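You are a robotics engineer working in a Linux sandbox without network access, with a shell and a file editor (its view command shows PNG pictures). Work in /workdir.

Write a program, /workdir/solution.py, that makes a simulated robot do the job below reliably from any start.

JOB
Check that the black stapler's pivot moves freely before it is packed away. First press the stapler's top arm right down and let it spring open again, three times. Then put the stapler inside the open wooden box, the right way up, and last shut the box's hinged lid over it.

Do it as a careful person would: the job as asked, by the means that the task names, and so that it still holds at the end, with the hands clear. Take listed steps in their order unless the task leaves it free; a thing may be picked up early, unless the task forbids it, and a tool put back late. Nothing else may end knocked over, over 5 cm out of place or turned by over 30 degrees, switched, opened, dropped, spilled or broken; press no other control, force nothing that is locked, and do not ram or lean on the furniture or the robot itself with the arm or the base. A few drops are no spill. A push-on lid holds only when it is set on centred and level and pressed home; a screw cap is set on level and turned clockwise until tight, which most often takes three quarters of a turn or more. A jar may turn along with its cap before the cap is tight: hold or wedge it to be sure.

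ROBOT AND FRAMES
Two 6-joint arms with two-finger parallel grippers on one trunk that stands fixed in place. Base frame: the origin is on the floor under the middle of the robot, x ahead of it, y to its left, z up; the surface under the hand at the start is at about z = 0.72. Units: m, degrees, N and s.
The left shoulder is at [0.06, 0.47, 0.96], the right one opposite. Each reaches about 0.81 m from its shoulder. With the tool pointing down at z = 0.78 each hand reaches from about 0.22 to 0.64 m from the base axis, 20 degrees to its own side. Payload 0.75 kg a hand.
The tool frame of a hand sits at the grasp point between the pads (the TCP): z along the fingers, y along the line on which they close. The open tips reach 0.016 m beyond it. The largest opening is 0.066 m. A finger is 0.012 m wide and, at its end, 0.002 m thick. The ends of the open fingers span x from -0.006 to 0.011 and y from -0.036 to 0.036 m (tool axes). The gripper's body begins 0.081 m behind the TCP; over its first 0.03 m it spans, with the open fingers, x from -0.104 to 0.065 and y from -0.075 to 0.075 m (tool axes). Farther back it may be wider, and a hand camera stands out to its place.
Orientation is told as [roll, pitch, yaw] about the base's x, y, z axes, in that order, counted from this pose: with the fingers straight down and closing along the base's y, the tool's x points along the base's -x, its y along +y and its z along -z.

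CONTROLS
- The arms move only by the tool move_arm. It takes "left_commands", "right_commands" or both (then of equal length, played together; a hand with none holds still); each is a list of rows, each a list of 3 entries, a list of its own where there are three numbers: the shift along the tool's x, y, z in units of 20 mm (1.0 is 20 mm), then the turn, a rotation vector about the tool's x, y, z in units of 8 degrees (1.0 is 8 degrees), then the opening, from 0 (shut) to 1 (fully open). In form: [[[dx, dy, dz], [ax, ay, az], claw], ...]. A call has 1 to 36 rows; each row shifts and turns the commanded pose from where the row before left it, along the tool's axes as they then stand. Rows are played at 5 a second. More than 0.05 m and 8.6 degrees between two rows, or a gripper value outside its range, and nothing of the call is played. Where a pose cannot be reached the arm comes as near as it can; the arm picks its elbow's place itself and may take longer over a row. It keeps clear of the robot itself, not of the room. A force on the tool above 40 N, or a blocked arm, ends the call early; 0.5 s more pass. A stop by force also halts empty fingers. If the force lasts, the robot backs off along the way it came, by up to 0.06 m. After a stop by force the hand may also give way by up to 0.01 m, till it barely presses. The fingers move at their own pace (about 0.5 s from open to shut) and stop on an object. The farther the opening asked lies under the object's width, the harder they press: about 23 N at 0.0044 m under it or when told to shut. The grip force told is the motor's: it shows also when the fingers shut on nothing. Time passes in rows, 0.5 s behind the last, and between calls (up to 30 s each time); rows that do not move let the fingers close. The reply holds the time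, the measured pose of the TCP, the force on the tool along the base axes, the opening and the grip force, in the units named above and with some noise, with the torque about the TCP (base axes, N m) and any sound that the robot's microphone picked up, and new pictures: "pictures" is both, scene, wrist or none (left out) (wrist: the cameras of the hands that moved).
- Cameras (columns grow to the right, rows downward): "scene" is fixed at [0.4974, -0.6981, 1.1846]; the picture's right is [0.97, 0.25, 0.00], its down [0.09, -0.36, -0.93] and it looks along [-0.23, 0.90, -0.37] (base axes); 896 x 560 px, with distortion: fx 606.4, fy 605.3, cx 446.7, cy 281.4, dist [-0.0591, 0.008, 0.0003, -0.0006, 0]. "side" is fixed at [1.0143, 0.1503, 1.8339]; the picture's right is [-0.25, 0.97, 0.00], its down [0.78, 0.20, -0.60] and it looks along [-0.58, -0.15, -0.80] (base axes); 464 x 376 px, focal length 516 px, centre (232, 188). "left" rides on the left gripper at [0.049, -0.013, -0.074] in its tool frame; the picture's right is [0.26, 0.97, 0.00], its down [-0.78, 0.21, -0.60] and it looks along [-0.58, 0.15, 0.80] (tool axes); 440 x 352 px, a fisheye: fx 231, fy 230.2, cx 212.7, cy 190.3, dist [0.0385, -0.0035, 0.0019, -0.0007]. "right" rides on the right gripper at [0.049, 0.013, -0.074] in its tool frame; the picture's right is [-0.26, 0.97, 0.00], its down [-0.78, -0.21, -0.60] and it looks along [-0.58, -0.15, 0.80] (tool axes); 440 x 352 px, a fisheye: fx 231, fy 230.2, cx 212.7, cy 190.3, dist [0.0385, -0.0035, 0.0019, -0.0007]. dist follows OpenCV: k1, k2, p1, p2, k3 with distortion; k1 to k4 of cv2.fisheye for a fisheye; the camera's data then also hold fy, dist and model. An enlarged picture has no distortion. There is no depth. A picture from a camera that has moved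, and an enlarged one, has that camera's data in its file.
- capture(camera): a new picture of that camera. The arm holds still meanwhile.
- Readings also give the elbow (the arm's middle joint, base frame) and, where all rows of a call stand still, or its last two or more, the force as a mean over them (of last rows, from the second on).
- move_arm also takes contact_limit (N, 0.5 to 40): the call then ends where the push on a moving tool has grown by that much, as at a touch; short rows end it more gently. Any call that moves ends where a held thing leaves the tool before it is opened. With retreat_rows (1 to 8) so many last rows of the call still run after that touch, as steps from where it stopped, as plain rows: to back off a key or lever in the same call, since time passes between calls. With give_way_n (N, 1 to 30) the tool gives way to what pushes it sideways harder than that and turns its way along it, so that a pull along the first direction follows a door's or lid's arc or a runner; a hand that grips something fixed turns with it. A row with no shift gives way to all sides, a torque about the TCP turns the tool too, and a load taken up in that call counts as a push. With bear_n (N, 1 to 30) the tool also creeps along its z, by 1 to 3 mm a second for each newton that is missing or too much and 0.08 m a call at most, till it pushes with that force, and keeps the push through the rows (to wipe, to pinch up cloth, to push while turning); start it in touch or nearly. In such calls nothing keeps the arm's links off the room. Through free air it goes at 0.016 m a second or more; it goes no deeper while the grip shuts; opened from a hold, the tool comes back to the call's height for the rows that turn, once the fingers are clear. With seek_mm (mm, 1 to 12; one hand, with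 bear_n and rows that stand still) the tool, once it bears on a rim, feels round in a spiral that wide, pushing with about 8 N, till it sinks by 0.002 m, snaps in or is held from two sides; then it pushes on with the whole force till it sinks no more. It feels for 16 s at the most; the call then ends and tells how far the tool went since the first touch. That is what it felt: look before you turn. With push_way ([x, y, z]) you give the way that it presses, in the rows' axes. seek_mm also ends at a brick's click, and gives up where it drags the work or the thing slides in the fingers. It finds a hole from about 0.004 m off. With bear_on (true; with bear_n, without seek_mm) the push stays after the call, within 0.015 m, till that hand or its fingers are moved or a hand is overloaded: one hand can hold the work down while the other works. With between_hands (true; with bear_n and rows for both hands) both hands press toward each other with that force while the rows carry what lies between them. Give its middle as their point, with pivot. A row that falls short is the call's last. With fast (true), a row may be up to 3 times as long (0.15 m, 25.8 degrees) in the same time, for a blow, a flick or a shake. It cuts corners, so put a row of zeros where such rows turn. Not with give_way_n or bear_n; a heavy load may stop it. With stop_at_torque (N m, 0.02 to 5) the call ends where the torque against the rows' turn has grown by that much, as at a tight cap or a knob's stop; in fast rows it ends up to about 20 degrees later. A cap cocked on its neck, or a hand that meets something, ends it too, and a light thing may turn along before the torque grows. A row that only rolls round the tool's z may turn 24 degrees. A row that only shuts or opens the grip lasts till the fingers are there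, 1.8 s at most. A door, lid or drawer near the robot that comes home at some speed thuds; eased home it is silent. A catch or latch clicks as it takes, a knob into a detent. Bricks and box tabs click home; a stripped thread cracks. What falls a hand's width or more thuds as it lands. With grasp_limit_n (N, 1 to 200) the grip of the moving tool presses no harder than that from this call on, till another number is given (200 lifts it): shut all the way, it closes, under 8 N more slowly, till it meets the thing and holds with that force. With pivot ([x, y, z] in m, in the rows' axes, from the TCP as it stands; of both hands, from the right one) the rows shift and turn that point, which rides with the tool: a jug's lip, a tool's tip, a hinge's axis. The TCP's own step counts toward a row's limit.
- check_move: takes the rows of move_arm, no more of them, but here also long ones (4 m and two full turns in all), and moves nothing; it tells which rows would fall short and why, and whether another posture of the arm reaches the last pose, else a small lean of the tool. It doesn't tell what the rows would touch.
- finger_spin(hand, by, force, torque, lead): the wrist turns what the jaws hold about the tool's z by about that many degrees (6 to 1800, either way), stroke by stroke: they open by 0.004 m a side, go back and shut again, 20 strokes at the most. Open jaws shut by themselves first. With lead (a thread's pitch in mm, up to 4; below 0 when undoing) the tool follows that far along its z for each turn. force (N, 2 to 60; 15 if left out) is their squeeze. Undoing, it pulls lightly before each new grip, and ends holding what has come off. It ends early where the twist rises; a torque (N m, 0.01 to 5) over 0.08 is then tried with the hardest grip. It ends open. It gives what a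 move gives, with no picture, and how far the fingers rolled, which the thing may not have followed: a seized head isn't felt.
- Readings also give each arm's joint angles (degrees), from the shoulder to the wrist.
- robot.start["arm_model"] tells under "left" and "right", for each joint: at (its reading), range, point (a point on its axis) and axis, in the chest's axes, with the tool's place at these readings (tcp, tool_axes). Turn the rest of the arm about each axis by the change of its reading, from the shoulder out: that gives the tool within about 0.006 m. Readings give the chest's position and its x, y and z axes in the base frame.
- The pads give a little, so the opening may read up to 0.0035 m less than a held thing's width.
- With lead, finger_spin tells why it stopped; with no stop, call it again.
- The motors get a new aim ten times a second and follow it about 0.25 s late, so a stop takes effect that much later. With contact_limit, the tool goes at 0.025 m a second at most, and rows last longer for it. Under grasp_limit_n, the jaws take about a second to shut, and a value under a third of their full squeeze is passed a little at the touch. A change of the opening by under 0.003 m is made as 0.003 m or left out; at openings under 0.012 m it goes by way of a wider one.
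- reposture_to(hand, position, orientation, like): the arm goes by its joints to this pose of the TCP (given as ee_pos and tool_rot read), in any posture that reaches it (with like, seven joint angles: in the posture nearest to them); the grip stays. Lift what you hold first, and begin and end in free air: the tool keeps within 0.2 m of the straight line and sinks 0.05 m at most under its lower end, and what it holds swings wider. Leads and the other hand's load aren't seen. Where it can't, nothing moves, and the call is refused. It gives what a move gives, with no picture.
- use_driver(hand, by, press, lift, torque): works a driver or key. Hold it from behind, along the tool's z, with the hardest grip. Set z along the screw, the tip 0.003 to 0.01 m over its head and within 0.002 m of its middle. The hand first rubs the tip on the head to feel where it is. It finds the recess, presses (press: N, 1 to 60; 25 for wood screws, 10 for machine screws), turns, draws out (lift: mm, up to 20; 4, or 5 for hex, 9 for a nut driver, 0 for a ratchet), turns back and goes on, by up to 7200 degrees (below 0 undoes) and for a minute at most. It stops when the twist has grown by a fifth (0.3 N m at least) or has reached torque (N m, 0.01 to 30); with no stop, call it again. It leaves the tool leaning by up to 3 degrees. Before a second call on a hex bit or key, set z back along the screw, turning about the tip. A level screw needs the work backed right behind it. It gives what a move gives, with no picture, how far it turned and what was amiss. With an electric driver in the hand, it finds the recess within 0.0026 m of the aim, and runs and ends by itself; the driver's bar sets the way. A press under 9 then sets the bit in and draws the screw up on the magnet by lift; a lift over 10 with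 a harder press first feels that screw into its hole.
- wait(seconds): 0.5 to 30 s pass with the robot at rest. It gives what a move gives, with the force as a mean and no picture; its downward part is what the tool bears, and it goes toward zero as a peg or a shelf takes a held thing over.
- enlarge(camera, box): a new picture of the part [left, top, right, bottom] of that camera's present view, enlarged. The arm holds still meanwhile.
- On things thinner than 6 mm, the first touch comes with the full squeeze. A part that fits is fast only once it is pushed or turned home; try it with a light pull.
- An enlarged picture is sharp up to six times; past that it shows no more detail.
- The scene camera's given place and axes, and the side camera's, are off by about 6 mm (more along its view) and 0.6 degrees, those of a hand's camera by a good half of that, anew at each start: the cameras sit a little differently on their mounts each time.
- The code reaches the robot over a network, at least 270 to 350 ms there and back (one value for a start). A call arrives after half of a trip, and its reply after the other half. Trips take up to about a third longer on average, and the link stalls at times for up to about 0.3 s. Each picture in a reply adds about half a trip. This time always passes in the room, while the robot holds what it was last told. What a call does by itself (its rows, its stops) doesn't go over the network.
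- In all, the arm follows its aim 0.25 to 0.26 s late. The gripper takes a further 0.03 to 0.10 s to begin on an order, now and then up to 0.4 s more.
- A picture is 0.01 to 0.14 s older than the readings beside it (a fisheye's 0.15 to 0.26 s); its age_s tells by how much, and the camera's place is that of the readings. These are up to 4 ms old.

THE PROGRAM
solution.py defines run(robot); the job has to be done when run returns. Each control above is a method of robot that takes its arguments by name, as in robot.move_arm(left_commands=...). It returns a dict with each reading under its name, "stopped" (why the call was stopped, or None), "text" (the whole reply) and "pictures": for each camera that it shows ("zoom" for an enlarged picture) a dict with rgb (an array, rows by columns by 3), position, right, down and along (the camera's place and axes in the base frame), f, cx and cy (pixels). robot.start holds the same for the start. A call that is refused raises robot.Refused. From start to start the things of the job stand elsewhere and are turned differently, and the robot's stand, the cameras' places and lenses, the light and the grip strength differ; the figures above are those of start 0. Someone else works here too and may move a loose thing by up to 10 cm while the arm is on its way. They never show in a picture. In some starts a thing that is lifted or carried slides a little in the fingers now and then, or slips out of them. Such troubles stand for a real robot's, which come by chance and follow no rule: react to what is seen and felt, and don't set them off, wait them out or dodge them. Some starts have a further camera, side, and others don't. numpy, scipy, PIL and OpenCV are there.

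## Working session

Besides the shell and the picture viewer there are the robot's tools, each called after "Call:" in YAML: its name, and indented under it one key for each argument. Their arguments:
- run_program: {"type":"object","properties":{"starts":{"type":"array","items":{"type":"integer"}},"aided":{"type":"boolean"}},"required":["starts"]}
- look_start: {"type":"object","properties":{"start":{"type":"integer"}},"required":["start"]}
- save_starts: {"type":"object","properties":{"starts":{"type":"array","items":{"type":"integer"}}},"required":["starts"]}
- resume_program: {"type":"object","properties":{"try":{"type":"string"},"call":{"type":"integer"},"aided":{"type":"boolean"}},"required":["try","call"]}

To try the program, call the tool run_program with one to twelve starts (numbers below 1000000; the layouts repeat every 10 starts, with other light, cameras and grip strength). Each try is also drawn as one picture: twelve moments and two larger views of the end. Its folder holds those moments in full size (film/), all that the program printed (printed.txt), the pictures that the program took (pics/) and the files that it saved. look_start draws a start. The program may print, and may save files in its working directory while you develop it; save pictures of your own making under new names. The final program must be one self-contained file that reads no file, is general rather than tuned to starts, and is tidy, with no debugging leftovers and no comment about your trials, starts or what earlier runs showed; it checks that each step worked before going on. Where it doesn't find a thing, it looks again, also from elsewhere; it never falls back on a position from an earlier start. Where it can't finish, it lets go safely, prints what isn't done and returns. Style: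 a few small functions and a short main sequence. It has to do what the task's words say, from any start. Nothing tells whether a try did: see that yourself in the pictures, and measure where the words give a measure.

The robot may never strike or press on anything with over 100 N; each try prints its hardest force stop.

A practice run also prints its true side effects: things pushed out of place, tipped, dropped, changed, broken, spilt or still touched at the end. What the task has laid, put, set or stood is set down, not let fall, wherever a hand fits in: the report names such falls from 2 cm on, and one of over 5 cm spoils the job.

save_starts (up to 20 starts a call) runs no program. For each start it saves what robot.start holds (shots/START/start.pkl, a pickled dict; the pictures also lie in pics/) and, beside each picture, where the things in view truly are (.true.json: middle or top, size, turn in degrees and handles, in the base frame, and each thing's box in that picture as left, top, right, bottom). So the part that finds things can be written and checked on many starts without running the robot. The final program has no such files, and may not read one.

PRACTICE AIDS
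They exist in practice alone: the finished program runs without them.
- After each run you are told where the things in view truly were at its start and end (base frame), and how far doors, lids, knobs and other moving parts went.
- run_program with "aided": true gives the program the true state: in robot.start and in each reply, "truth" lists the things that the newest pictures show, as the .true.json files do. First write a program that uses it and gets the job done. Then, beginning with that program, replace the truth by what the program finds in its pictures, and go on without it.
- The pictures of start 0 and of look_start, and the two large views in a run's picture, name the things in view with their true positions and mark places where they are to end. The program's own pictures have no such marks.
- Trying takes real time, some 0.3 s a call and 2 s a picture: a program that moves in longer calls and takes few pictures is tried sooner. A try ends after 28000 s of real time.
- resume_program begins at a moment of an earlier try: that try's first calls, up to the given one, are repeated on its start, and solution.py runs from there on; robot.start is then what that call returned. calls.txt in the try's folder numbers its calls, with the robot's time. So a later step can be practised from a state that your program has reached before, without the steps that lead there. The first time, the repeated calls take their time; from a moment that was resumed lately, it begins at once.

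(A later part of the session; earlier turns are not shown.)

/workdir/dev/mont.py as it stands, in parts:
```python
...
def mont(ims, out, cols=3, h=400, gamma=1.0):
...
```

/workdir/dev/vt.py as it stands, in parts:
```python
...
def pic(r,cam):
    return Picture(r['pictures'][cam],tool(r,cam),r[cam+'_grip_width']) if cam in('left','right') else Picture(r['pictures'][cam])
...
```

```bash
cd /workdir; ls; ls dev runs; cat dev/p1_geometry.py; cat dev/p2_vision.py
```

```text
dev
m.png
m_left0.png
m_left1.png
m_right0.png
m_right1.png
m_scene0.png
m_scene1.png
m_side0.png
m_side1.png
pics
runs
shots
solution.py
start0
dev:
base.py
e1.py
e2.py
e3.py
mont.py
p1_geometry.py
p2_vision.py
shape.py
shape2.py
t1.py
t2.py
t3.py
t4.py
vt.py

runs:
002_start6
003_start2
004_start0
004_start1
004_start2
004_start3
004_start5
004_start8
"""Work the stapler's arm three times, put the stapler in the box and shut the lid.

Stapler and box are found by matching their outlines to the pictures. Every look
through a hand camera also tells how far that hand truly is from its readings,
and the next moves are corrected by it. Poses are 4x4 matrices in the base frame.
"""
import functools
import itertools

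import cv2
import numpy as np
from scipy.spatial.transform import Rotation

TABLE = 0.72
DEG = np.pi / 180
RANDOM = np.random.default_rng(0)


# ---------------------------------------------------------------- geometry

def frame(position=(0, 0, 0), turn=(0, 0, 0)):
    """Pose(s) from a position and [roll, pitch, yaw] in degrees."""
    position, turn = np.broadcast_arrays(np.asarray(position, float), np.asarray(turn, float))
    pose = np.tile(np.eye(4), position.shape[:-1] + (1, 1))
    rotation = Rotation.from_euler("xyz", turn.reshape(-1, 3).copy(), degrees=True)
    pose[..., :3, :3] = rotation.as_matrix().reshape(position.shape + (3,))
    pose[..., :3, 3] = position
    return pose


def twist(motion, centre):
    """Pose(s) that turn by motion[:3] about centre and shift by motion[3:]."""
    pose = np.tile(np.eye(4), motion.shape[:-1] + (1, 1))
    pose[..., :3, :3] = Rotation.from_rotvec(motion[..., :3]).as_matrix()
    pose[..., :3, 3] = centre - (pose[..., :3, :3] @ centre[..., None])[..., 0] + motion[..., 3:]
    return pose


def untwist(pose, centre):
    return np.r_[Rotation.from_matrix(pose[:3, :3]).as_rotvec(), place(pose, centre[None])[0] - centre]


def place(pose, points):
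    return points @ pose[..., :3, :3].swapaxes(-1, -2) + pose[..., None, :3, 3]


def local(pose, points):
    return (points - pose[..., None, :3, 3]) @ pose[..., :3, :3]


def unit(vectors):
    return vectors / (np.linalg.norm(vectors, axis=-1, keepdims=True) + 1e-12)


def grid(*axes):
    return np.array(list(itertools.product(*axes)), float)


def cuboid(low, high, pose=np.eye(4)):
    """A solid, as the pose of its middle and its half sizes."""
    low, high = np.array(low), np.array(high)
    return pose @ frame((low + high) / 2), (high - low) / 2


def hidden(points, eye, solids):
    """Which points lie behind one of the solids, seen from eye."""
    result = np.zeros(len(points), bool)
    for pose, half in solids:
        start, core = local(pose, points), half - 0.0007
        ray = local(pose, eye[None]) - start + 1e-9
        a, b = (-core - start) / ray, (core - start) / ray
        enter, leave = np.minimum(a, b).max(1), np.maximum(a, b).min(1)
        result |= (enter < leave) & (leave > 0) & (enter < 1)
    return result


def distance(points, solids):
    """Signed distance from each point to the nearest solid."""
    nearest = np.full(points.shape[:-1], 1.0)
    for pose, half in solids:
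        gap = np.abs(local(pose, points)) - half
        outside = np.linalg.norm(np.maximum(gap, 0), axis=-1)
        nearest = np.minimum(nearest, outside + np.minimum(gap.max(-1), 0))
    return nearest


DOWN = frame(turn=(0, 180, 0))
SHELF = cuboid((-0.17, -0.62, 0.78), (0.17, 0.62, 0.833))


def hand_balls(opening):
    """Balls (x, y, z, radius) that fill the hand, in its tool frame."""
    balls = []
    for side, depth in itertools.product((-1, 1), (0, 0.008, 0.018, 0.03, 0.044, 0.058, 0.072)):
        radius = min(0.002 + 0.17 * depth, 0.011)
        spread = np.interp(depth, (0, 0.058, 0.072), (0.004, 0.018, 0.012))
        y = side * (opening / 2 + 0.08 * depth + radius)
        balls += [(0.002 - 0.05 * depth + x, y, 0.015 - depth, radius) for x in (-spread, spread)]
    balls += [(x, y, -0.08, 0.017) for x in (-0.016, 0.012) for y in np.linspace(-0.06, 0.06, 7)]
    balls += [(0.052, y, -0.078, 0.014) for y in (-0.012, 0.012)]
    balls += [(-0.094, 0, -0.118, 0.03), (-0.05, 0, -0.125, 0.02)]
    balls += [(0, 0, z, 0.035) for z in (-0.115, -0.155, -0.2)]
    return np.array(balls)


# ---------------------------------------------------------------- shapes

BLACK, ORANGE, BRIGHT = range(3)  # what marks the inner side of an outline


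def edge_points(solid, spacing=0.007):
    """Rows of point and direction along a cuboid's edges."""
    pose, half = solid
    rows = []
    for axis, corner in itertools.product(range(3), grid((-1, 1), (-1, 1))):
        count = int(2 * half[axis] / spacing)
        for along in (np.arange(count) + 0.5) / max(count, 1) * 2 - 1:
            rows.append(np.r_[place(pose, half[None] * np.insert(corner, axis, along))[0], pose[:3, axis]])
    return np.array(rows)


class Box:
    """The box stands on its origin; x points from the hinge to the front."""
    OUTER, INNER = (0.0692, 0.104), (0.0622, 0.0975)
    RIM, FLOOR = 0.067, 0.0065
    LID_LENGTH, LID_OPEN = 0.14, 104

    def __init__(self, lid_angle=LID_OPEN):
        self.lid_angle, self.outlines = lid_angle, {}
        (x, y), (inner_x, inner_y) = self.OUTER, self.INNER
        lid = cuboid((0.003, -0.1047, 0.0004), (self.LID_LENGTH, 0.1047, 0.0066), self.lid_frame(lid_angle))
        self.lid = [lid, cuboid((0.11, -0.011, 0.008), (0.132, 0.011, 0.033), self.lid_frame(lid_angle))]
        self.body = [cuboid((-x, -y, 0), (x, y, self.FLOOR)),
                     cuboid((-x, -y, 0), (-inner_x, y, self.RIM)), cuboid((inner_x, -y, 0), (x, y, self.RIM)),
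                     cuboid((-x, -y, 0), (x, -inner_y, self.RIM)), cuboid((-x, inner_y, 0), (x, y, self.RIM))]
        self.solids = self.body + self.lid
        self.hull = [cuboid((-x, -y, 0.0007), (x, y, self.RIM)), lid]
        self.edges = np.vstack([edge_points(solid) for solid in self.hull])
        self.mouth = edge_points(cuboid((-inner_x, -inner_y, 0), (inner_x, inner_y, self.RIM)))
        self.mouth = self.mouth[self.mouth[:, 2] > self.RIM - 0.001]

    @staticmethod
    def lid_frame(angle):
        """On the hinge; x runs along the lid and z out of its top."""
        return frame((-0.0705, 0, 0.068), (0, -angle, 0))

    def outline(self, eye):
        """Rows of point, outward normal and cue: the silhouette, and the rim's inner edge."""
        points, tangents = self.edges[:, :3], self.edges[:, 3:]
        normals = unit(np.cross(tangents, points - eye))
        left, right = (hidden(eye + 5 * (points + side * normals - eye), eye, self.hull) for side in (-0.003, 0.003))
        silhouette = np.column_stack([points, normals * np.where(left, 1, -1)[:, None], np.full(len(points), ORANGE)])
        points, tangents = self.mouth[:, :3], self.mouth[:, 3:]
        normals = unit(np.cross(tangents, points - eye))
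        normals *= np.sign(np.sum(normals * np.cross(tangents, np.cross(tangents, points * (1, 1, 0))), axis=1))[:, None]
        rim = np.column_stack([points, normals, np.full(len(points), BRIGHT)])
        return np.vstack([silhouette[left != right], rim[~hidden(points, eye, self.lid)]])


class Stapler:
    """The stapler stands on its origin; x points from the nose to the hinge."""
    HINGE, TRAVEL = np.array([0.059, 0, 0.024]), 9
    # Sections of the top arm when open: x, half width, underside, top.
    ARM = np.array([(-0.067, 0.009, 0.046, 0.056), (-0.064, 0.014, 0.044, 0.058),
                    (-0.057, 0.016, 0.0425, 0.059), (-0.027, 0.0167, 0.039, 0.059),
                    (0.002, 0.0168, 0.036, 0.0566), (0.032, 0.0165, 0.033, 0.0516),
                    (0.061, 0.016, 0.0295, 0.044), (0.068, 0.0137, 0.0295, 0.0416),
                    (0.0713, 0.009, 0.031, 0.04)])

    def __init__(self, pressed=0):
        self.outlines = {}
        swing = twist(np.array([0, -pressed * DEG, 0, 0, 0, 0]), self.HINGE)
        arm = [(x, side * y, z) for x, half, low, top in self.ARM for side in (-1, 1)
               for y, z in ((half - 0.003, low), (half, low + 0.003), (half, top - 0.0048),
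                            (half - 0.003, top - 0.0025), (0.4 * half, top))]
        corner = [(0.064 + 0.01 * np.cos(a), 0.0078 + 0.01 * np.sin(a)) for a in np.linspace(0, np.pi / 2, 4)]
        base = [(i * x, j * y, z) for x, y in corner for i, j, z in grid((-1, 1), (-1, 1), (0.001, 0.007))]
        self.parts = [place(swing, np.array(arm)), np.array(base),
                      grid((0.043, 0.068), (-0.012, 0.012), (0.007, 0.032))]
        self.magazine = cuboid((-0.068, -0.011, 0.015), (0.044, 0.011, 0.025),
                               twist(np.array([0, (self.TRAVEL - pressed) * DEG, 0, 0, 0, 0]), self.HINGE))
        self.solids = [cuboid((-0.075, -0.019, 0), (0.075, 0.019, 0.059))]

    def outline(self, eye):
        """Rows of point, outward normal and cue, round the black parts as eye sees them."""
        middle = np.array([0, 0, 0.03])
        axes = np.linalg.svd(unit(middle - eye)[None])[2]

        def flat(points):
            offset = (points - eye) @ axes.T
            return offset[:, 1:] / np.abs(offset[:, :1]) * np.linalg.norm(middle - eye)

        hulls = [part[cv2.convexHull(flat(part).astype(np.float32), returnPoints=False)[:, 0]]
                 for part in self.parts]
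        rows = []
        for hull in hulls:
            loop = np.vstack([hull, hull[:1]])
            run = np.r_[0, np.cumsum(np.linalg.norm(np.diff(flat(loop), axis=0), axis=1))]
            at = np.arange(0, run[-1], 0.004)
            spots = np.column_stack([np.interp(at, run, column) for column in loop.T])
            normal = unit(np.cross(np.diff(loop, axis=0)[np.searchsorted(run, at, "right") - 1], spots - eye))
            normal *= np.sign(np.sum(normal * (spots - hull.mean(0)), axis=1))[:, None]
            beyond = spots + 0.002 * normal
            free = ~hidden(beyond, eye, [self.magazine])
            for other in hulls:
                polygon = flat(other).astype(np.float32)
                free &= [cv2.pointPolygonTest(polygon, (u, v), False) < 0 for u, v in flat(beyond)]
            rows.append(np.column_stack([spots, normal, np.full(len(spots), BLACK)])[free])
        return np.vstack(rows)


# ---------------------------------------------------------------- vision

class Picture:
    """A picture with its camera; tool and opening are those of the hand it rides on."""

    def __init__(self, data, tool=None, opening=0.0):
        self.data, self.eye = data, np.array(data["position"])
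        self.axes = np.array([data["right"], data["down"], data["along"]])
        self.pivot = self.eye if tool is None else tool[:3, 3]
        self.doubt = np.repeat((0.6 * DEG, 0.006) if tool is None else (3 * DEG, 0.004), 3)
        self.balls = np.zeros((0, 4))
        if tool is not None:
            self.balls = hand_balls(opening)[:28]
            self.balls[:, :3] = place(tool, self.balls[:, :3])
        self.cues = functools.lru_cache(8)(self.cues)

    def cues(self, blur):
        """Per pixel, how far from BLACK, ORANGE and BRIGHT it is (0 to 1), judged against the table."""
        red, green, blue = cv2.split(cv2.GaussianBlur(self.data["rgb"].astype(np.float32), (0, 0), 0.7))
        wood = np.minimum(red, 1.25 * green) - 0.8 * blue
        wood /= max(np.percentile(wood, 90), 10)
        hue, lit = np.log((red + 12) / (green + 12)), wood >= min(0.7, wood.max())
        orange = np.clip((hue - np.percentile(hue[lit], 25) - 0.01) / 0.1, 0, 1) * np.clip(5 * wood - 0.75, 0, 1)
        image = np.dstack([wood / 0.75, 1 - orange, 1.5 - 1.7 * green / np.median(green[lit])])
        return cv2.GaussianBlur(np.clip(image, 0, 1).astype(np.float32), (0, 0), blur)

    def project(self, points):
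        x, y, z = np.moveaxis(((points - self.eye) @ self.axes.T).astype(np.float32), -1, 0)
        k = [float(value) for value in self.data.get("dist", (0, 0, 0, 0))]
        radius = np.hypot(x, y) + 1e-9
        fisheye = self.data.get("model") == "fisheye"
        slope = np.arctan2(radius, z) if fisheye else np.minimum(radius / np.maximum(z, 1e-6), 2)
        square = slope ** 2
        bend = k[0] + square * (k[1] + (square * (k[2] + square * k[3]) if fisheye else 0))
        scale = slope * (1 + square * bend) / radius
        return (self.data["cx"] + self.data["f"] * x * scale,
                self.data["cy"] + self.data.get("fy", self.data["f"]) * y * scale)

    def sample(self, points, cue, blur=0.1):
        u, v = (np.float32(a).reshape(len(points), -1) for a in self.project(points))
        found = cv2.remap(self.cues(blur), u, v, cv2.INTER_LINEAR, borderMode=cv2.BORDER_REPLICATE)
        return np.choose(cue.astype(int), np.moveaxis(found.reshape(points.shape), -1, 0))

    def shows(self, points, solids=()):
        """Which points are in the frame, and hidden neither by the fingers nor by the solids."""
        (u, v), (height, width) = self.project(points), self.data["rgb"].shape[:2]
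        ray, balls = unit(points - self.eye), self.balls[:, :3] - self.eye
        ahead = ray @ balls.T
        covered = np.sum(balls ** 2, axis=1) - ahead ** 2 < (self.balls[:, 3] + 0.004) ** 2
        return ((u > 3) & (u < width - 4) & (v > 3) & (v < height - 4) & (ray @ self.axes[2] > 0.5)
                & ~np.any(covered & (ahead > 0), axis=1) & ~hidden(points, self.eye, [SHELF, *solids]))

    def profiles(self, shape, pose, offsets, solids=()):
        """The shape's visible outline, its normals, and the edge strength at offsets across it."""
        outline = shape.outline(local(pose, self.eye[None])[0])
        outline = outline[self.shows(place(pose, outline[:, :3]), solids)]
        points, normals = place(pose, outline[:, :3]), outline[:, 3:6] @ pose[:3, :3].T
        if not len(points):
            return points, normals, np.zeros((0, len(offsets)))
        gap = np.maximum(1.3 * np.linalg.norm(points - self.eye, axis=1, keepdims=True) / self.data["f"], 0.001)
        along = np.cross(normals, unit(points - self.eye)) * gap
        inner, outer = (np.mean([self.sample((points + shift * along)[:, None]
                                             + (offsets + side)[..., None] * normals[:, None], outline[:, 6:])
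                                 for shift in (-1, 0, 1)], axis=0) for side in (-gap, gap))
        return points, normals, edge_strength(inner, outer)


def edge_strength(inner, outer):
    step = np.maximum(outer - inner, 0)
    return step ** 2 / (step ** 2 + 0.25 ** 2) * np.clip(2 - 2 * inner, 0, 1)


def rate(shape, poses, picture, gap):
    """Rough outline scores of many poses, tolerant by gap."""
    eyes = local(poses, picture.eye[None])[:, 0]
    size = 1.2 ** np.round(np.log(np.median(np.linalg.norm(eyes, axis=1))) / np.log(1.2))
    keys, index = np.unique(np.round(unit(eyes) * 6).astype(int), axis=0, return_inverse=True)
    for key in map(tuple, keys):
        if (key, size) not in shape.outlines:
            outline = shape.outline(unit(np.array(key) + 0.01) * size)
            shape.outlines[key, size] = outline[np.linspace(0, len(outline) - 1, 64).astype(int)]
    table = np.array([shape.outlines[tuple(key), size] for key in keys])
    blur = round(max(0.1, 0.3 * gap * picture.data["f"] / size), 1)
    scores = []
    for start in range(0, len(poses), 4000):
        some, outline = poses[start:start + 4000], table[index.ravel()[start:start + 4000]]
        inner, outer = (picture.sample(place(some, outline[..., :3] + side * outline[..., 3:6]), outline[..., 6], blur)
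                        for side in (-gap, gap))
        scores.append(edge_strength(inner, outer).mean(1))
    return np.concatenate(scores)


def jitter(poses, doubt, centres):
    """The poses, each turned about its centre and shifted at random."""
    noise = RANDOM.normal(size=(len(poses), 6)) * doubt
    return twist(noise, centres) @ poses


def sift(shape, poses, picture, count):
    """Climbs from many poses to the few distinct ones that suit the picture best."""
    for gap, keep in ((0.008, 150), (0.005, 100), (0.003, 60), (0.002, 40)):
        best = poses[np.argsort(-rate(shape, poses, picture, gap))[:keep]]
        copies = np.repeat(best, 12, axis=0)
        middles = copies[:, :3, 3] + (0, 0, 0.04)
        poses = np.vstack([best, jitter(copies, gap * np.array([*picture.doubt[:2] * 40, 4, 0.4, 0.4, 0.1]), middles)])
    found = []
    while len(best) and len(found) < count:
        found.append(best[0])
        best = best[np.linalg.norm((best - best[0])[:, :3] * (0.07, 0, 0, 1), axis=(1, 2)) > 0.008]
    return found


class Match:
    """A shape's pose, fitted near a guess, along with each camera's own error.

    doubt is how far off the guess may be (three turns, three shifts); solids may hide the shape.
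    """

    def __init__(self, shape, guess, pictures, doubt, solids=()):
        self.shape, self.guess, self.pictures, self.solids = shape, guess, pictures, solids
        self.prior = np.concatenate([doubt] + [picture.doubt for picture in pictures]) ** -2.0
        self.state = np.zeros((len(pictures) + 1, 6))
        for index, picture in enumerate(pictures):
            poses = jitter(jitter(np.tile(guess, (1500, 1, 1)), doubt, guess[:3, 3]), picture.doubt, picture.pivot)
            error = sift(shape, poses, picture, 1)[0] @ np.linalg.inv(guess)
            self.state[index + 1] = untwist(error, picture.pivot)
        for width in (0.008, 0.006, 0.005, 0.004, 0.003):
            self.improve(width)
        self.pose = twist(self.state[0], guess[:3, 3]) @ guess
        strengths = [picture.profiles(shape, self.as_seen(index), np.array([-0.0007, 0, 0.0007]), solids)[2].max(1)
                     for index, picture in enumerate(pictures)]
        self.counts = np.array([len(strength) for strength in strengths])
        self.scores = np.array([strength.sum() for strength in strengths]) / (self.counts + 5)
        self.evidence = np.sum((self.scores - 0.3) * self.counts) - 0.3 * np.sum(self.prior * self.state.ravel() ** 2)

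    def as_seen(self, index):
        """The pose where that picture's stated camera sees the shape."""
        return (twist(self.state[index + 1], self.pictures[index].pivot)
                @ twist(self.state[0], self.guess[:3, 3]) @ self.guess)

    def improve(self, width):
        offsets = np.linspace(-width, width, 25)
        slopes, strengths = [], []
        for index, picture in enumerate(self.pictures):
            points, normals, strength = picture.profiles(self.shape, self.as_seen(index), offsets, self.solids)
            slope = np.zeros((len(points), len(self.state), 6))
            for slot, centre in ((0, self.guess[:3, 3]), (index + 1, picture.pivot)):
                slope[:, slot] = np.hstack([np.cross(points - centre, normals), normals])
            slopes.append(slope.reshape(len(points), self.state.size))
            strengths.append(strength ** 3)
        slope, strength, step = np.vstack(slopes), np.vstack(strengths), np.zeros(self.state.size)
        for spread in width * np.array([0.6, 0.5, 0.4, 0.35, 0.3, 0.3]):
            votes = strength * np.exp(-0.5 * ((offsets - (slope @ step)[:, None]) / spread) ** 2) + 1e-9
            target, weight = votes @ offsets / votes.sum(1), votes.max(1) / (votes.max(1) + 0.1) / spread ** 2
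            step = np.linalg.solve(slope.T * weight @ slope + np.diag(self.prior),
                                   slope.T * weight @ target - self.prior * self.state.ravel())
        self.state += step.reshape(-1, 6)
```

```bash
cd /workdir; cat dev/vt.py dev/t3.py dev/base.py dev/e3.py dev/mont.py
```

```text
import sys,glob,pickle,json,time; sys.path.insert(0,'/workdir/dev')
for f in ('p1_geometry','p2_vision'): exec(open(f'/workdir/dev/{f}.py').read())
from mont import mont
np.set_printoptions(precision=4, suppress=True, linewidth=200)
def tthing(things,name):
    for t in things:
        if t['name']==name and 'centre' in t: return t
def tpose(t): return frame((*t['centre'][:2],t['foot_top_z'][0]),(0,0,t['yaw']))
LAY={}
for s in range(20):
    for f in glob.glob(f'/workdir/shots/{s}/pics/*.true.json'):
        th=json.load(open(f))['things']
        for n in('stapler','block box'):
            if tthing(th,n): LAY[s%10,n]=tpose(tthing(th,n))
def tool(r,side): return frame(r[side+'_ee_pos'],r[side+'_tool_rot'])@DOWN
def pic(r,cam):
    return Picture(r['pictures'][cam],tool(r,cam),r[cam+'_grip_width']) if cam in('left','right') else Picture(r['pictures'][cam])
def draw(p,shape,pose,solids=(),sc=2,crop=True,im=None,col=(0,255,0)):
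    P,N,S=p.profiles(shape,pose,np.array([-.0006,0,.0006]),solids)
    if im is None: im=cv2.resize(p.data['rgb'][...,::-1],None,fx=sc,fy=sc,interpolation=cv2.INTER_CUBIC)
    if not len(P): return im
    u,v=p.project(P); u=(u+.5)*sc-.5; v=(v+.5)*sc-.5
    for a,b,s in zip(u,v,S.max(1)): cv2.circle(im,(int(a*8),int(b*8)),10,col if s>.5 else (0,0,255),-1,cv2.LINE_AA,3)
    if crop:
        c=int(u.mean()),int(v.mean()); h=int(max(np.ptp(u),np.ptp(v))*.62)+10
        im=cv2.getRectSubPix(im,(2*h,2*h),c)
    return im
def diff(A,B):
    d=np.linalg.inv(B)@A; return np.r_[d[:3,3]*1000,Rotation.from_matrix(d[:3,:3]).as_rotvec()/DEG].round(1)
exec(open('/workdir/dev/vt.py').read())
TAU=float(sys.argv[1]); verbose=len(sys.argv)>2
ims=[]; out=[]
box=Box(); st=Stapler(); t0=time.time()
for d in sorted(glob.glob('runs/004_*')):
    s=int(d[-1]); log=pickle.load(open(d+'/log.pkl','rb'))
    for t,r,k in log:
        if t[:1]=='w' and t<'w3':
            side=k['side']; p=pic(r,side); G=LAY[s,'block box']; doubt=np.array([1e-4,1e-4,.015,.006,.006,1e-4])
            ms=[Match(box,G,[p],doubt) for i in range(3)]; fl=Match(box,G@frame(turn=(0,0,180)),[p],doubt)
            m=max(ms,key=lambda m:m.evidence)
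            T=m.as_seen(0); H=tool(r,side); true=G@np.linalg.inv(T)@H
            dd=diff(true,H); W=Rotation.from_matrix(true[:3,:3]@H[:3,:3].T).as_rotvec()/DEG
            hd=np.arctan2(H[1,3]-(.47 if side=='left' else -.47),H[0,3]-.06); Z=frame(turn=(0,0,hd/DEG))[:3,:3]
            sp=[np.linalg.norm((x.as_seen(0)@np.linalg.inv(T)@H-H)[:3,3])*1000 for x in ms]
            out.append([m.scores[0],fl.scores[0],max(sp)])
            if verbose: print(s,side,t,m.scores.round(2),fl.scores.round(2),m.counts,'dp',((true-H)[:3,3]@Z*1000).round(1),'rot',(W@Z).round(1),np.round(sp,1))
            ims.append(draw(p,m.shape,T,sc=3,crop=False)[:800,200:1150])
out=np.array(out); print(TAU,'true',out[:,0].min().round(2),out[:,0].mean().round(2),'flip',out[:,1].max().round(2),out[:,1].mean().round(2),'spread>3',(out[:,2]>3).sum(),'median',np.median(out[:,2]),time.time()-t0)
mont([ims[i] for i in (0,8,9,24,5,17)],"m.png",3,560)
import numpy as np, cv2, pickle, json, time
from scipy.spatial.transform import Rotation as Rot
np.set_printoptions(precision=4, suppress=True, linewidth=200)
DOWN = np.diag([-1.0, 1.0, -1.0])
def rot_of(rpy): return Rot.from_euler('xyz', rpy, degrees=True).as_matrix() @ DOWN
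def rpy_of(R): return Rot.from_matrix(R @ DOWN).as_euler('xyz', degrees=True)
LOG=[]
def keep(tag, r, **k):
    LOG.append((tag, {a:b for a,b in r.items()}, k))
def dump():
    pickle.dump(LOG, open('log.pkl','wb'))
def thing(r, name):
    t=r.get('truth')
    if isinstance(t,dict): t=t.get('things',t)
    for x in t or []:
        if x['name']==name and 'centre' in x: return x
class Arm:
    def __init__(s, robot, side):
        s.robot=robot; s.side=side; s.r=robot.start
        s.p,s.R=s.pose(); s.claw=1.0
    def pose(s): return np.array(s.r[s.side+'_ee_pos']), rot_of(s.r[s.side+'_tool_rot'])
    def rows(s,p,R,claw,step,turn=7.5):
        w=Rot.from_matrix(s.R.T@R).as_rotvec()
        n=int(max(1,np.ceil(np.linalg.norm(p-s.p)/step),np.ceil(np.degrees(np.linalg.norm(w))/turn)))
        out=[]; d=(p-s.p)/n; Rk=s.R
        for i in range(n):
            out.append([list(map(float,Rk.T@d/0.02)),list(map(float,np.degrees(w/n)/8)),float(claw)])
            Rk=Rk@Rot.from_rotvec(w/n).as_matrix()
        return out
    def go(s,p=None,R=None,claw=None,step=0.03,hold=0,tag='',**k):
        p=s.p if p is None else np.array(p,float); R=s.R if R is None else R; claw=s.claw if claw is None else claw
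        rows=s.rows(p,R,claw,step)+[[[0,0,0],[0,0,0],float(claw)]]*hold
        for i in range(0,len(rows),36):
            s.r=s.robot.move_arm(**{s.side+'_commands':rows[i:i+36]},**k)
        s.p,s.R,s.claw=p,R,claw
        s.show(tag); keep(tag,s.r,cmd=(p,R),side=s.side)
        return s.r
    def show(s,tag):
        r=s.r; q=s.side
        print(f"{tag} t={r['clock']:.1f} cmd",s.p,rpy_of(s.R).round(1),'err',((np.array(r[q+'_ee_pos'])-s.p)*1000).round(1),r[q+'_tool_rot'],'F',r[q+'_ft_force'],'w',r[q+'_grip_width'],r[q+'_grasp_force'],r['stopped'] or '')
def proj(c,P):
    d=np.asarray(P,float)-c['position']
    x,y,z=d@c['right'],d@c['down'],d@c['along']
    if c.get('model')=='fisheye':
        r=np.hypot(x,y)+1e-12; t=np.arctan2(r,z); k=c['dist']
        s=t*(1+k[0]*t**2+k[1]*t**4+k[2]*t**6+k[3]*t**8)/r
        u,v=x*s,y*s
    else:
        u,v=x/z,y/z
        if c.get('model')=='radial':
            k=c['dist']; r2=u*u+v*v; s=1+k[0]*r2+k[1]*r2**2+k[4]*r2**3
            u,v=u*s+2*k[2]*u*v+k[3]*(r2+2*u*u), v*s+k[2]*(r2+2*v*v)+2*k[3]*u*v
    return np.stack([c['cx']+c['f']*u,c['cy']+c.get('fy',c['f'])*v],-1)
def zoom(robot,cam,P,rad,tag,c=None):
    c=c or robot.start['pictures'][cam]
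    u=proj(c,P); h=rad*c['f']/np.linalg.norm(np.array(P)-c['position']); H,W=c['rgb'].shape[:2]
    b=[int(max(0,u[0]-h)),int(max(0,u[1]-h)),int(min(W,u[0]+h)),int(min(H,u[1]+h))]
    if b[2]-b[0]<20 or b[3]-b[1]<20: return
    r=robot.enlarge(camera=cam,box=b); keep(tag,r); return r
def run(robot):
    keep('start',robot.start)
    st=thing(robot.start,'stapler'); bx=thing(robot.start,'block box')
    for cam in ('scene','side'):
        zoom(robot,cam,np.array(st['centre'])+[0,0,.012],0.095,'zs_'+cam)
        zoom(robot,cam,np.array(bx['centre'])+[0,0,.06],0.19,'zb_'+cam)
    arms={s:Arm(robot,s) for s in ('left','right')}
    rng=np.random.default_rng(int(robot.start['left_ee_pos'][0]*1e4))
    for s,sg in (('left',1),('right',-1)):
        a=arms[s]; o=arms['right' if sg>0 else 'left']
        o.go([0.33,-sg*0.55,1.08],rot_of([0,0,0]),step=.045)
        sh=np.array([0.06,0.47*sg,0.96])
        for k in range(5):
            tg=np.array((bx if k<3 else st)['centre']); d=tg[:2]-sh[:2]; dist=np.linalg.norm(d); d/=dist
            head=np.degrees(np.arctan2(d[1],d[0]))
            if k>=3 and dist>0.6: continue
            tilt=[0,25,10,0,10][k]; roll=[0,0,rng.choice([-70,70]),0,rng.choice([-90,90])][k]
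            R=Rot.from_euler('z',head,degrees=True).as_matrix()@rot_of([0,-tilt,0])@Rot.from_euler('z',roll,degrees=True).as_matrix()
            rr=min(dist-(0.1 if k<2 else 0),0.54+0.2*np.sin(np.radians(tilt)))
            a.go(np.r_[sh[:2]+d*rr,1.0],R,step=.045,hold=3,pictures='wrist',tag=f'w{k}')
        a.go([0.33,sg*0.55,1.08],rot_of([0,0,0]),step=.045)
    dump()
import sys, cv2, numpy as np
def mont(ims, out, cols=3, h=400, gamma=1.0):
    L=[]
    for i in ims:
        if isinstance(i,str): i=cv2.imread(i)
        i=cv2.resize(i,(int(i.shape[1]*h/i.shape[0]),h),interpolation=cv2.INTER_AREA if i.shape[0]>h else cv2.INTER_CUBIC)
        if gamma!=1: i=(255*(i/255.)**gamma).astype(np.uint8)
        L.append(i)
    rows=[np.hstack(L[i:i+cols]) for i in range(0,len(L),cols)]
    W=max(r.shape[1] for r in rows)
    cv2.imwrite(out,np.vstack([np.pad(r,((0,0),(0,W-r.shape[1]),(0,0))) for r in rows]))
if __name__=='__main__':
    mont(sys.argv[4:],'/workdir/m.png',int(sys.argv[1]),int(sys.argv[2]),float(sys.argv[3]))
```

```bash
cd /workdir; export OMP_NUM_THREADS=1 OPENBLAS_NUM_THREADS=1; python3 dev/t3.py 0 v
```

```text
0 left w0 [0.62] [0.33] [170] dp [ 1.9 -7.3 -5.6] rot [ 2.1 -0.7 -1.9] [0. 0. 0.]
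0 left w1 [0.61] [0.29] [203] dp [ 4.8 -4.1 -2.4] rot [ 2.1 -0.3 -2.6] [0.  0.1 9.3]
0 left w2 [0.56] [0.3] [186] dp [ 0.4 -0.1 -3.5] rot [ 1.  -0.3 -2.2] [0.1 0.  0.1]
0 right w0 [0.55] [0.38] [314] dp [0.1 0.1 0.7] rot [2.  0.1 1.5] [0.  4.7 0. ]
0 right w1 [0.54] [0.34] [315] dp [-0.8 -2.  -1.2] rot [ 1.5 -0.4  0.5] [0. 0. 0.]
0 right w2 [0.5] [0.3] [268] dp [ 4.1 -1.8 11.9] rot [1.5 3.  1.5] [0. 0. 0.]
1 left w0 [0.51] [0.47] [296] dp [-1.4  1.2  3. ] rot [ 4.1 -2.6  1.3] [0.3 0.1 0. ]
1 left w1 [0.54] [0.43] [376] dp [-2.8 -1.7  3.6] rot [ 2.2 -2.6  0.3] [0.5 1.5 0. ]
1 left w2 [0.47] [0.42] [196] dp [3.8 1.7 4.2] rot [ 2.  -1.9  2.2] [0. 0. 0.]
1 right w0 [0.5] [0.55] [322] dp [-5.   0.2 -5. ] rot [0.2 0.6 1. ] [0. 0. 0.]
1 right w1 [0.52] [0.46] [340] dp [-4.  -2.7 -4.7] rot [0.1 0.7 1.1] [0. 0. 0.]
1 right w2 [0.6] [0.48] [263] dp [-1.8 -3.9 -2.2] rot [1.  1.4 0.8] [0. 0. 0.]
2 left w0 [0.48] [0.38] [309] dp [ -0.2 -10.7  -1.1] rot [-0.2 -3.6 -4.1] [0. 0. 0.]
2 left w1 [0.52] [0.41] [316] dp [ -3.2 -11.2   0.1] rot [ 1.8 -3.9 -3.4] [0. 0. 0.]
2 left w2 [0.6] [0.48] [213] dp [ 0.5 -8.8  2.8] rot [-0.2 -2.6 -4. ] [0. 0. 0.]
2 right w0 [0.54] [0.46] [304] dp [ 6.2 -6.6 -4.1] rot [-5.6 -0.1  4.3] [1.6 1.9 0. ]
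2 right w1 [0.59] [0.53] [348] dp [ 5.4 -1.3 -2.5] rot [-6.9 -0.7  3.8] [0. 0. 0.]
2 right w2 [0.47] [0.39] [210] dp [ 0.9 -6.  -0.7] rot [-4.3  0.6  3.9] [0. 0. 0.]
3 left w0 [0.53] [0.37] [291] dp [ 1.6 -2.4  0.9] rot [ 0.8 -0.1  0.3] [4.7 0.  2.4]
3 left w1 [0.5] [0.33] [273] dp [ 0.1 -3.3  0.7] rot [ 0.8 -0.2 -0.1] [0. 0. 0.]
3 left w2 [0.5] [0.39] [317] dp [ 1.3 -4.8 -2.2] rot [ 1.  -0.9  0. ] [0. 0. 0.]
3 right w0 [0.55] [0.41] [305] dp [ 2.7  6.  -0.7] rot [-1.2 -2.5 -1.4] [0. 0. 0.]
3 right w1 [0.6] [0.5] [360] dp [1.9 6.1 2.7] rot [-0.7 -2.4 -1. ] [0. 0. 0.]
3 right w2 [0.61] [0.51] [319] dp [1.5 3.9 0.5] rot [-0.9 -2.4 -1.4] [0. 0. 0.]
5 left w0 [0.56] [0.45] [248] dp [-5.5  6.2 -4.1] rot [-0.8  0.9  2.7] [0.  0.3 0.2]
5 left w1 [0.58] [0.43] [276] dp [-1.9 10.3 -5.2] rot [-3.   1.1  2.8] [0. 0. 0.]
5 left w2 [0.51] [0.39] [275] dp [-1.3  4.1 -1.4] rot [-1.9  0.9  2.9] [0. 0. 0.]
5 right w0 [0.53] [0.48] [309] dp [-3.9  6.9  9.6] rot [-0.6 -2.9  0.4] [0. 0. 0.]
5 right w1 [0.56] [0.41] [340] dp [-6.4  5.4 11.7] rot [-0.6 -2.5  0.5] [0. 0. 0.]
5 right w2 [0.55] [0.35] [334] dp [ 8.4  1.5 14.1] rot [-0.2  0.2  1.1] [0. 0. 0.]
8 left w0 [0.54] [0.39] [282] dp [-7.4  7.  -3.2] rot [1.  1.2 1.1] [0. 0. 0.]
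8 left w1 [0.53] [0.38] [324] dp [-1.6 10.9 -2.8] rot [-0.6  2.5  0.4] [0. 0. 0.]
8 left w2 [0.42] [0.3] [285] dp [-6.1 17.3 -4.9] rot [-4.   2.5  0.7] [0. 0. 0.]
8 right w0 [0.44] [0.44] [312] dp [ 0.6  1.7 -4.3] rot [-1.4 -1.7  6.6] [0. 0. 0.]
8 right w1 [0.48] [0.39] [358] dp [ 3.5  3.5 -1. ] rot [-3.5 -1.3  6.3] [0. 0. 0.]
8 right w2 [0.47] [0.39] [313] dp [11.  -5.1  1. ] rot [-0.1  1.6  6.8] [0. 0. 0.]
0.0 true 0.42 0.53 flip 0.55 0.41 spread>3 3 median 0.010144191047367015 19.868825674057007
```

View /workdir/m.png

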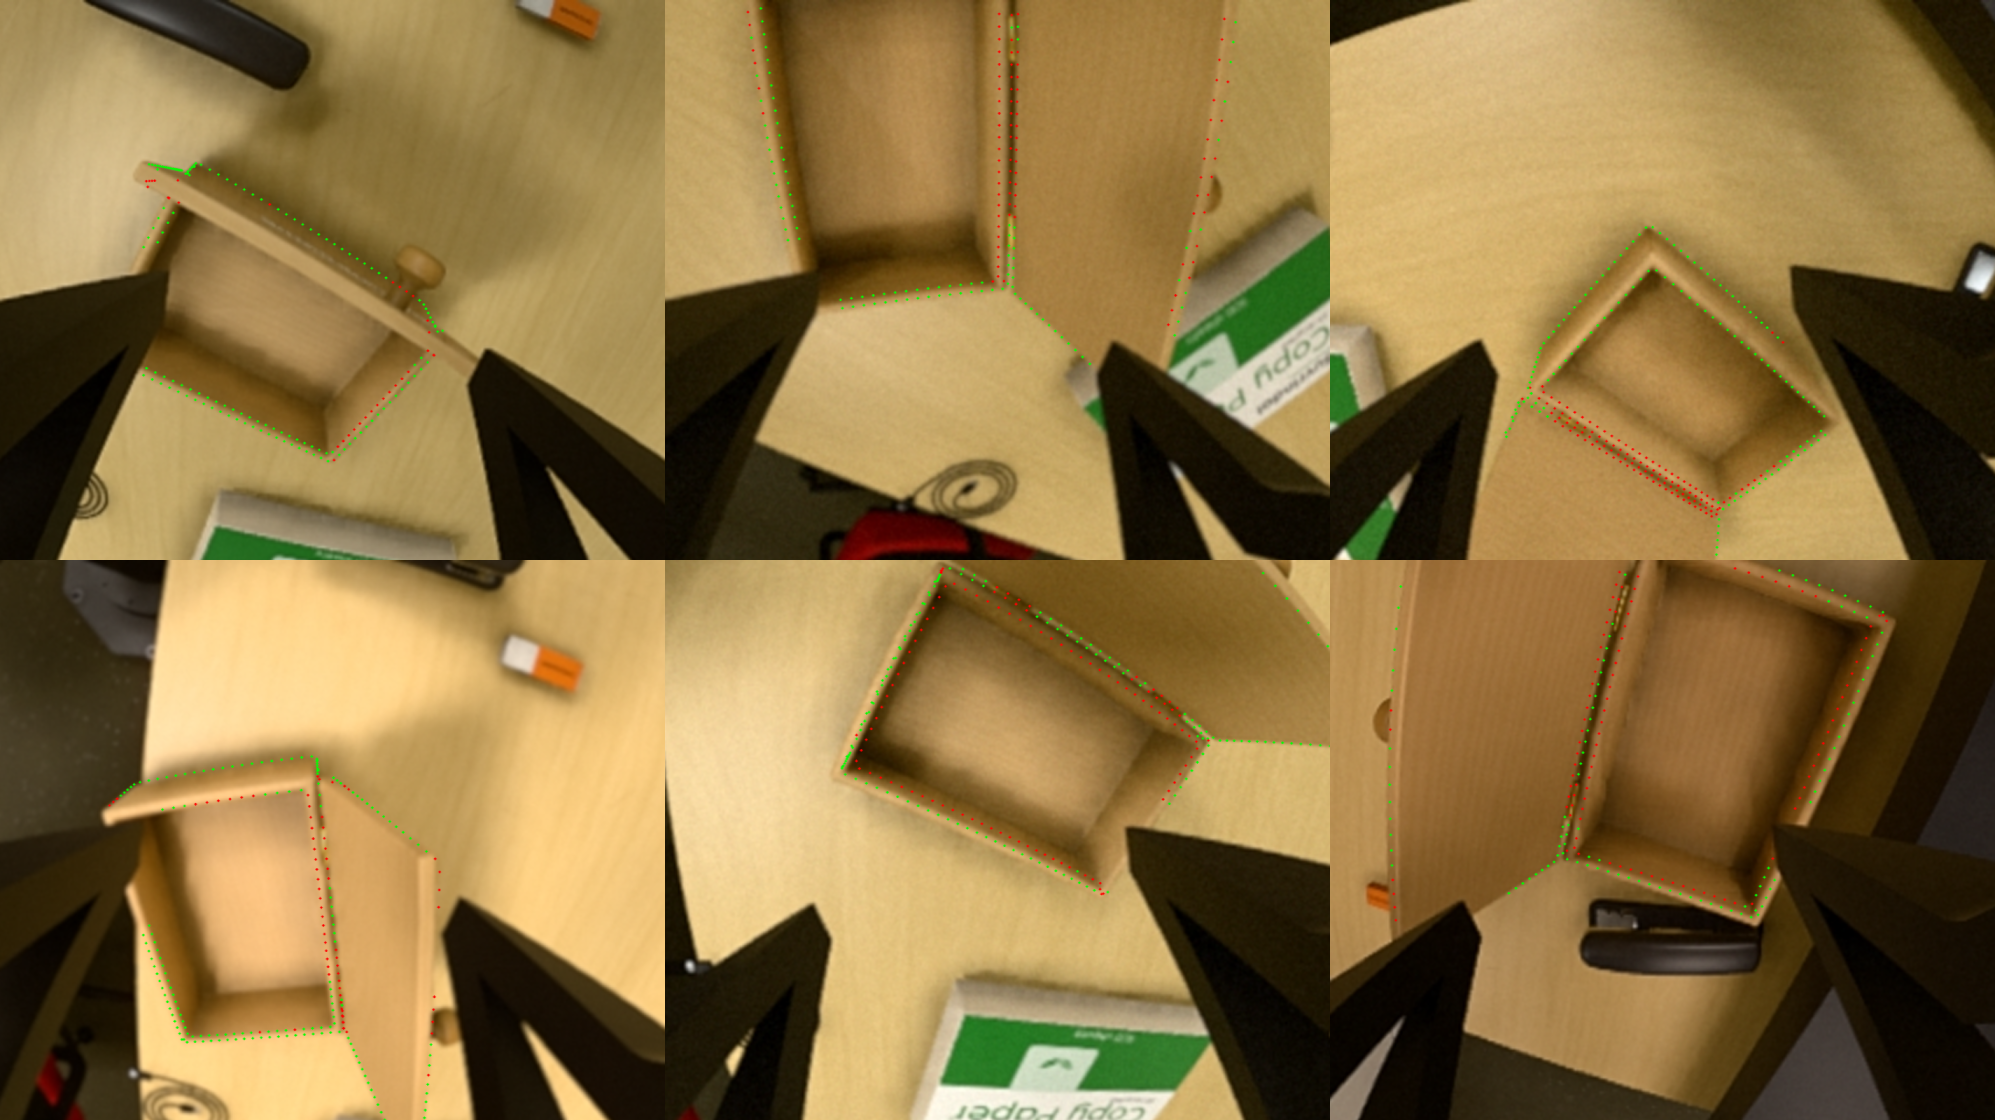

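View /workdir/start0/pics/000_scene.png

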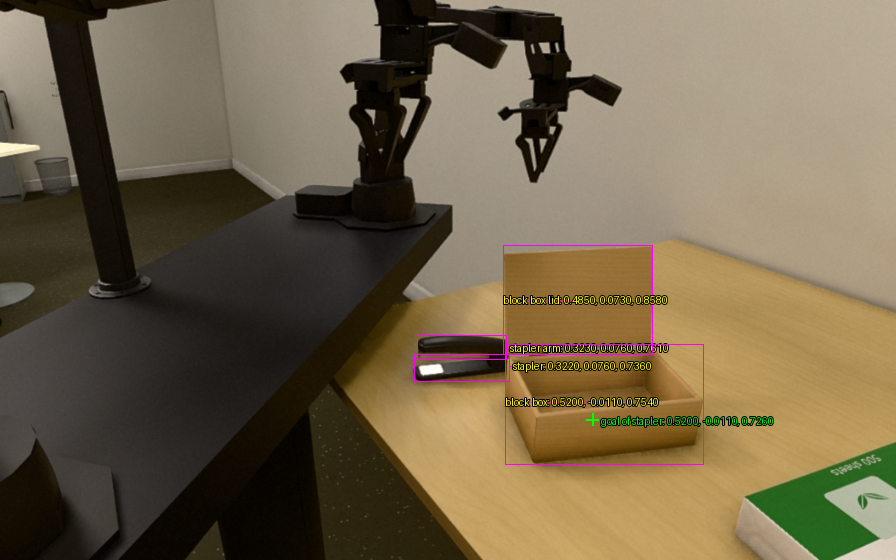

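```bash
cd /workdir; export OMP_NUM_THREADS=1 OPENBLAS_NUM_THREADS=1; cat > dev/t5.py <<'E'
exec(open('/workdir/dev/vt.py').read())
P=[]
for d in sorted(glob.glob('runs/004_*')):
    log=pickle.load(open(d+'/log.pkl','rb'))
    for t,r,k in log:
        if t[:1]=='w' and t<'w3': P.append(pic(r,k['side']))
ims=[]
for i in (0,8,9,24,5,17,29,32,35):
    p=P[i]
    red, green, blue = cv2.split(cv2.GaussianBlur(p.data["rgb"].astype(np.float32), (0, 0), 0.7))
    wood = np.minimum(red, 1.25 * green) - 0.8 * blue
    wood /= max(np.percentile(wood, 90), 10)
    hue, lit = np.log((red + 12) / (green + 12)), wood >= min(0.7, wood.max())
    h=hue-np.percentile(hue[lit],25)
    ims.append(cv2.applyColorMap(np.uint8(np.clip((h+.05)/.25,0,1)*255),cv2.COLORMAP_TURBO)[:270,60:390])
mont(ims,'m.png',3,480)
E
python3 dev/t5.py
```

```text
(no output)
```

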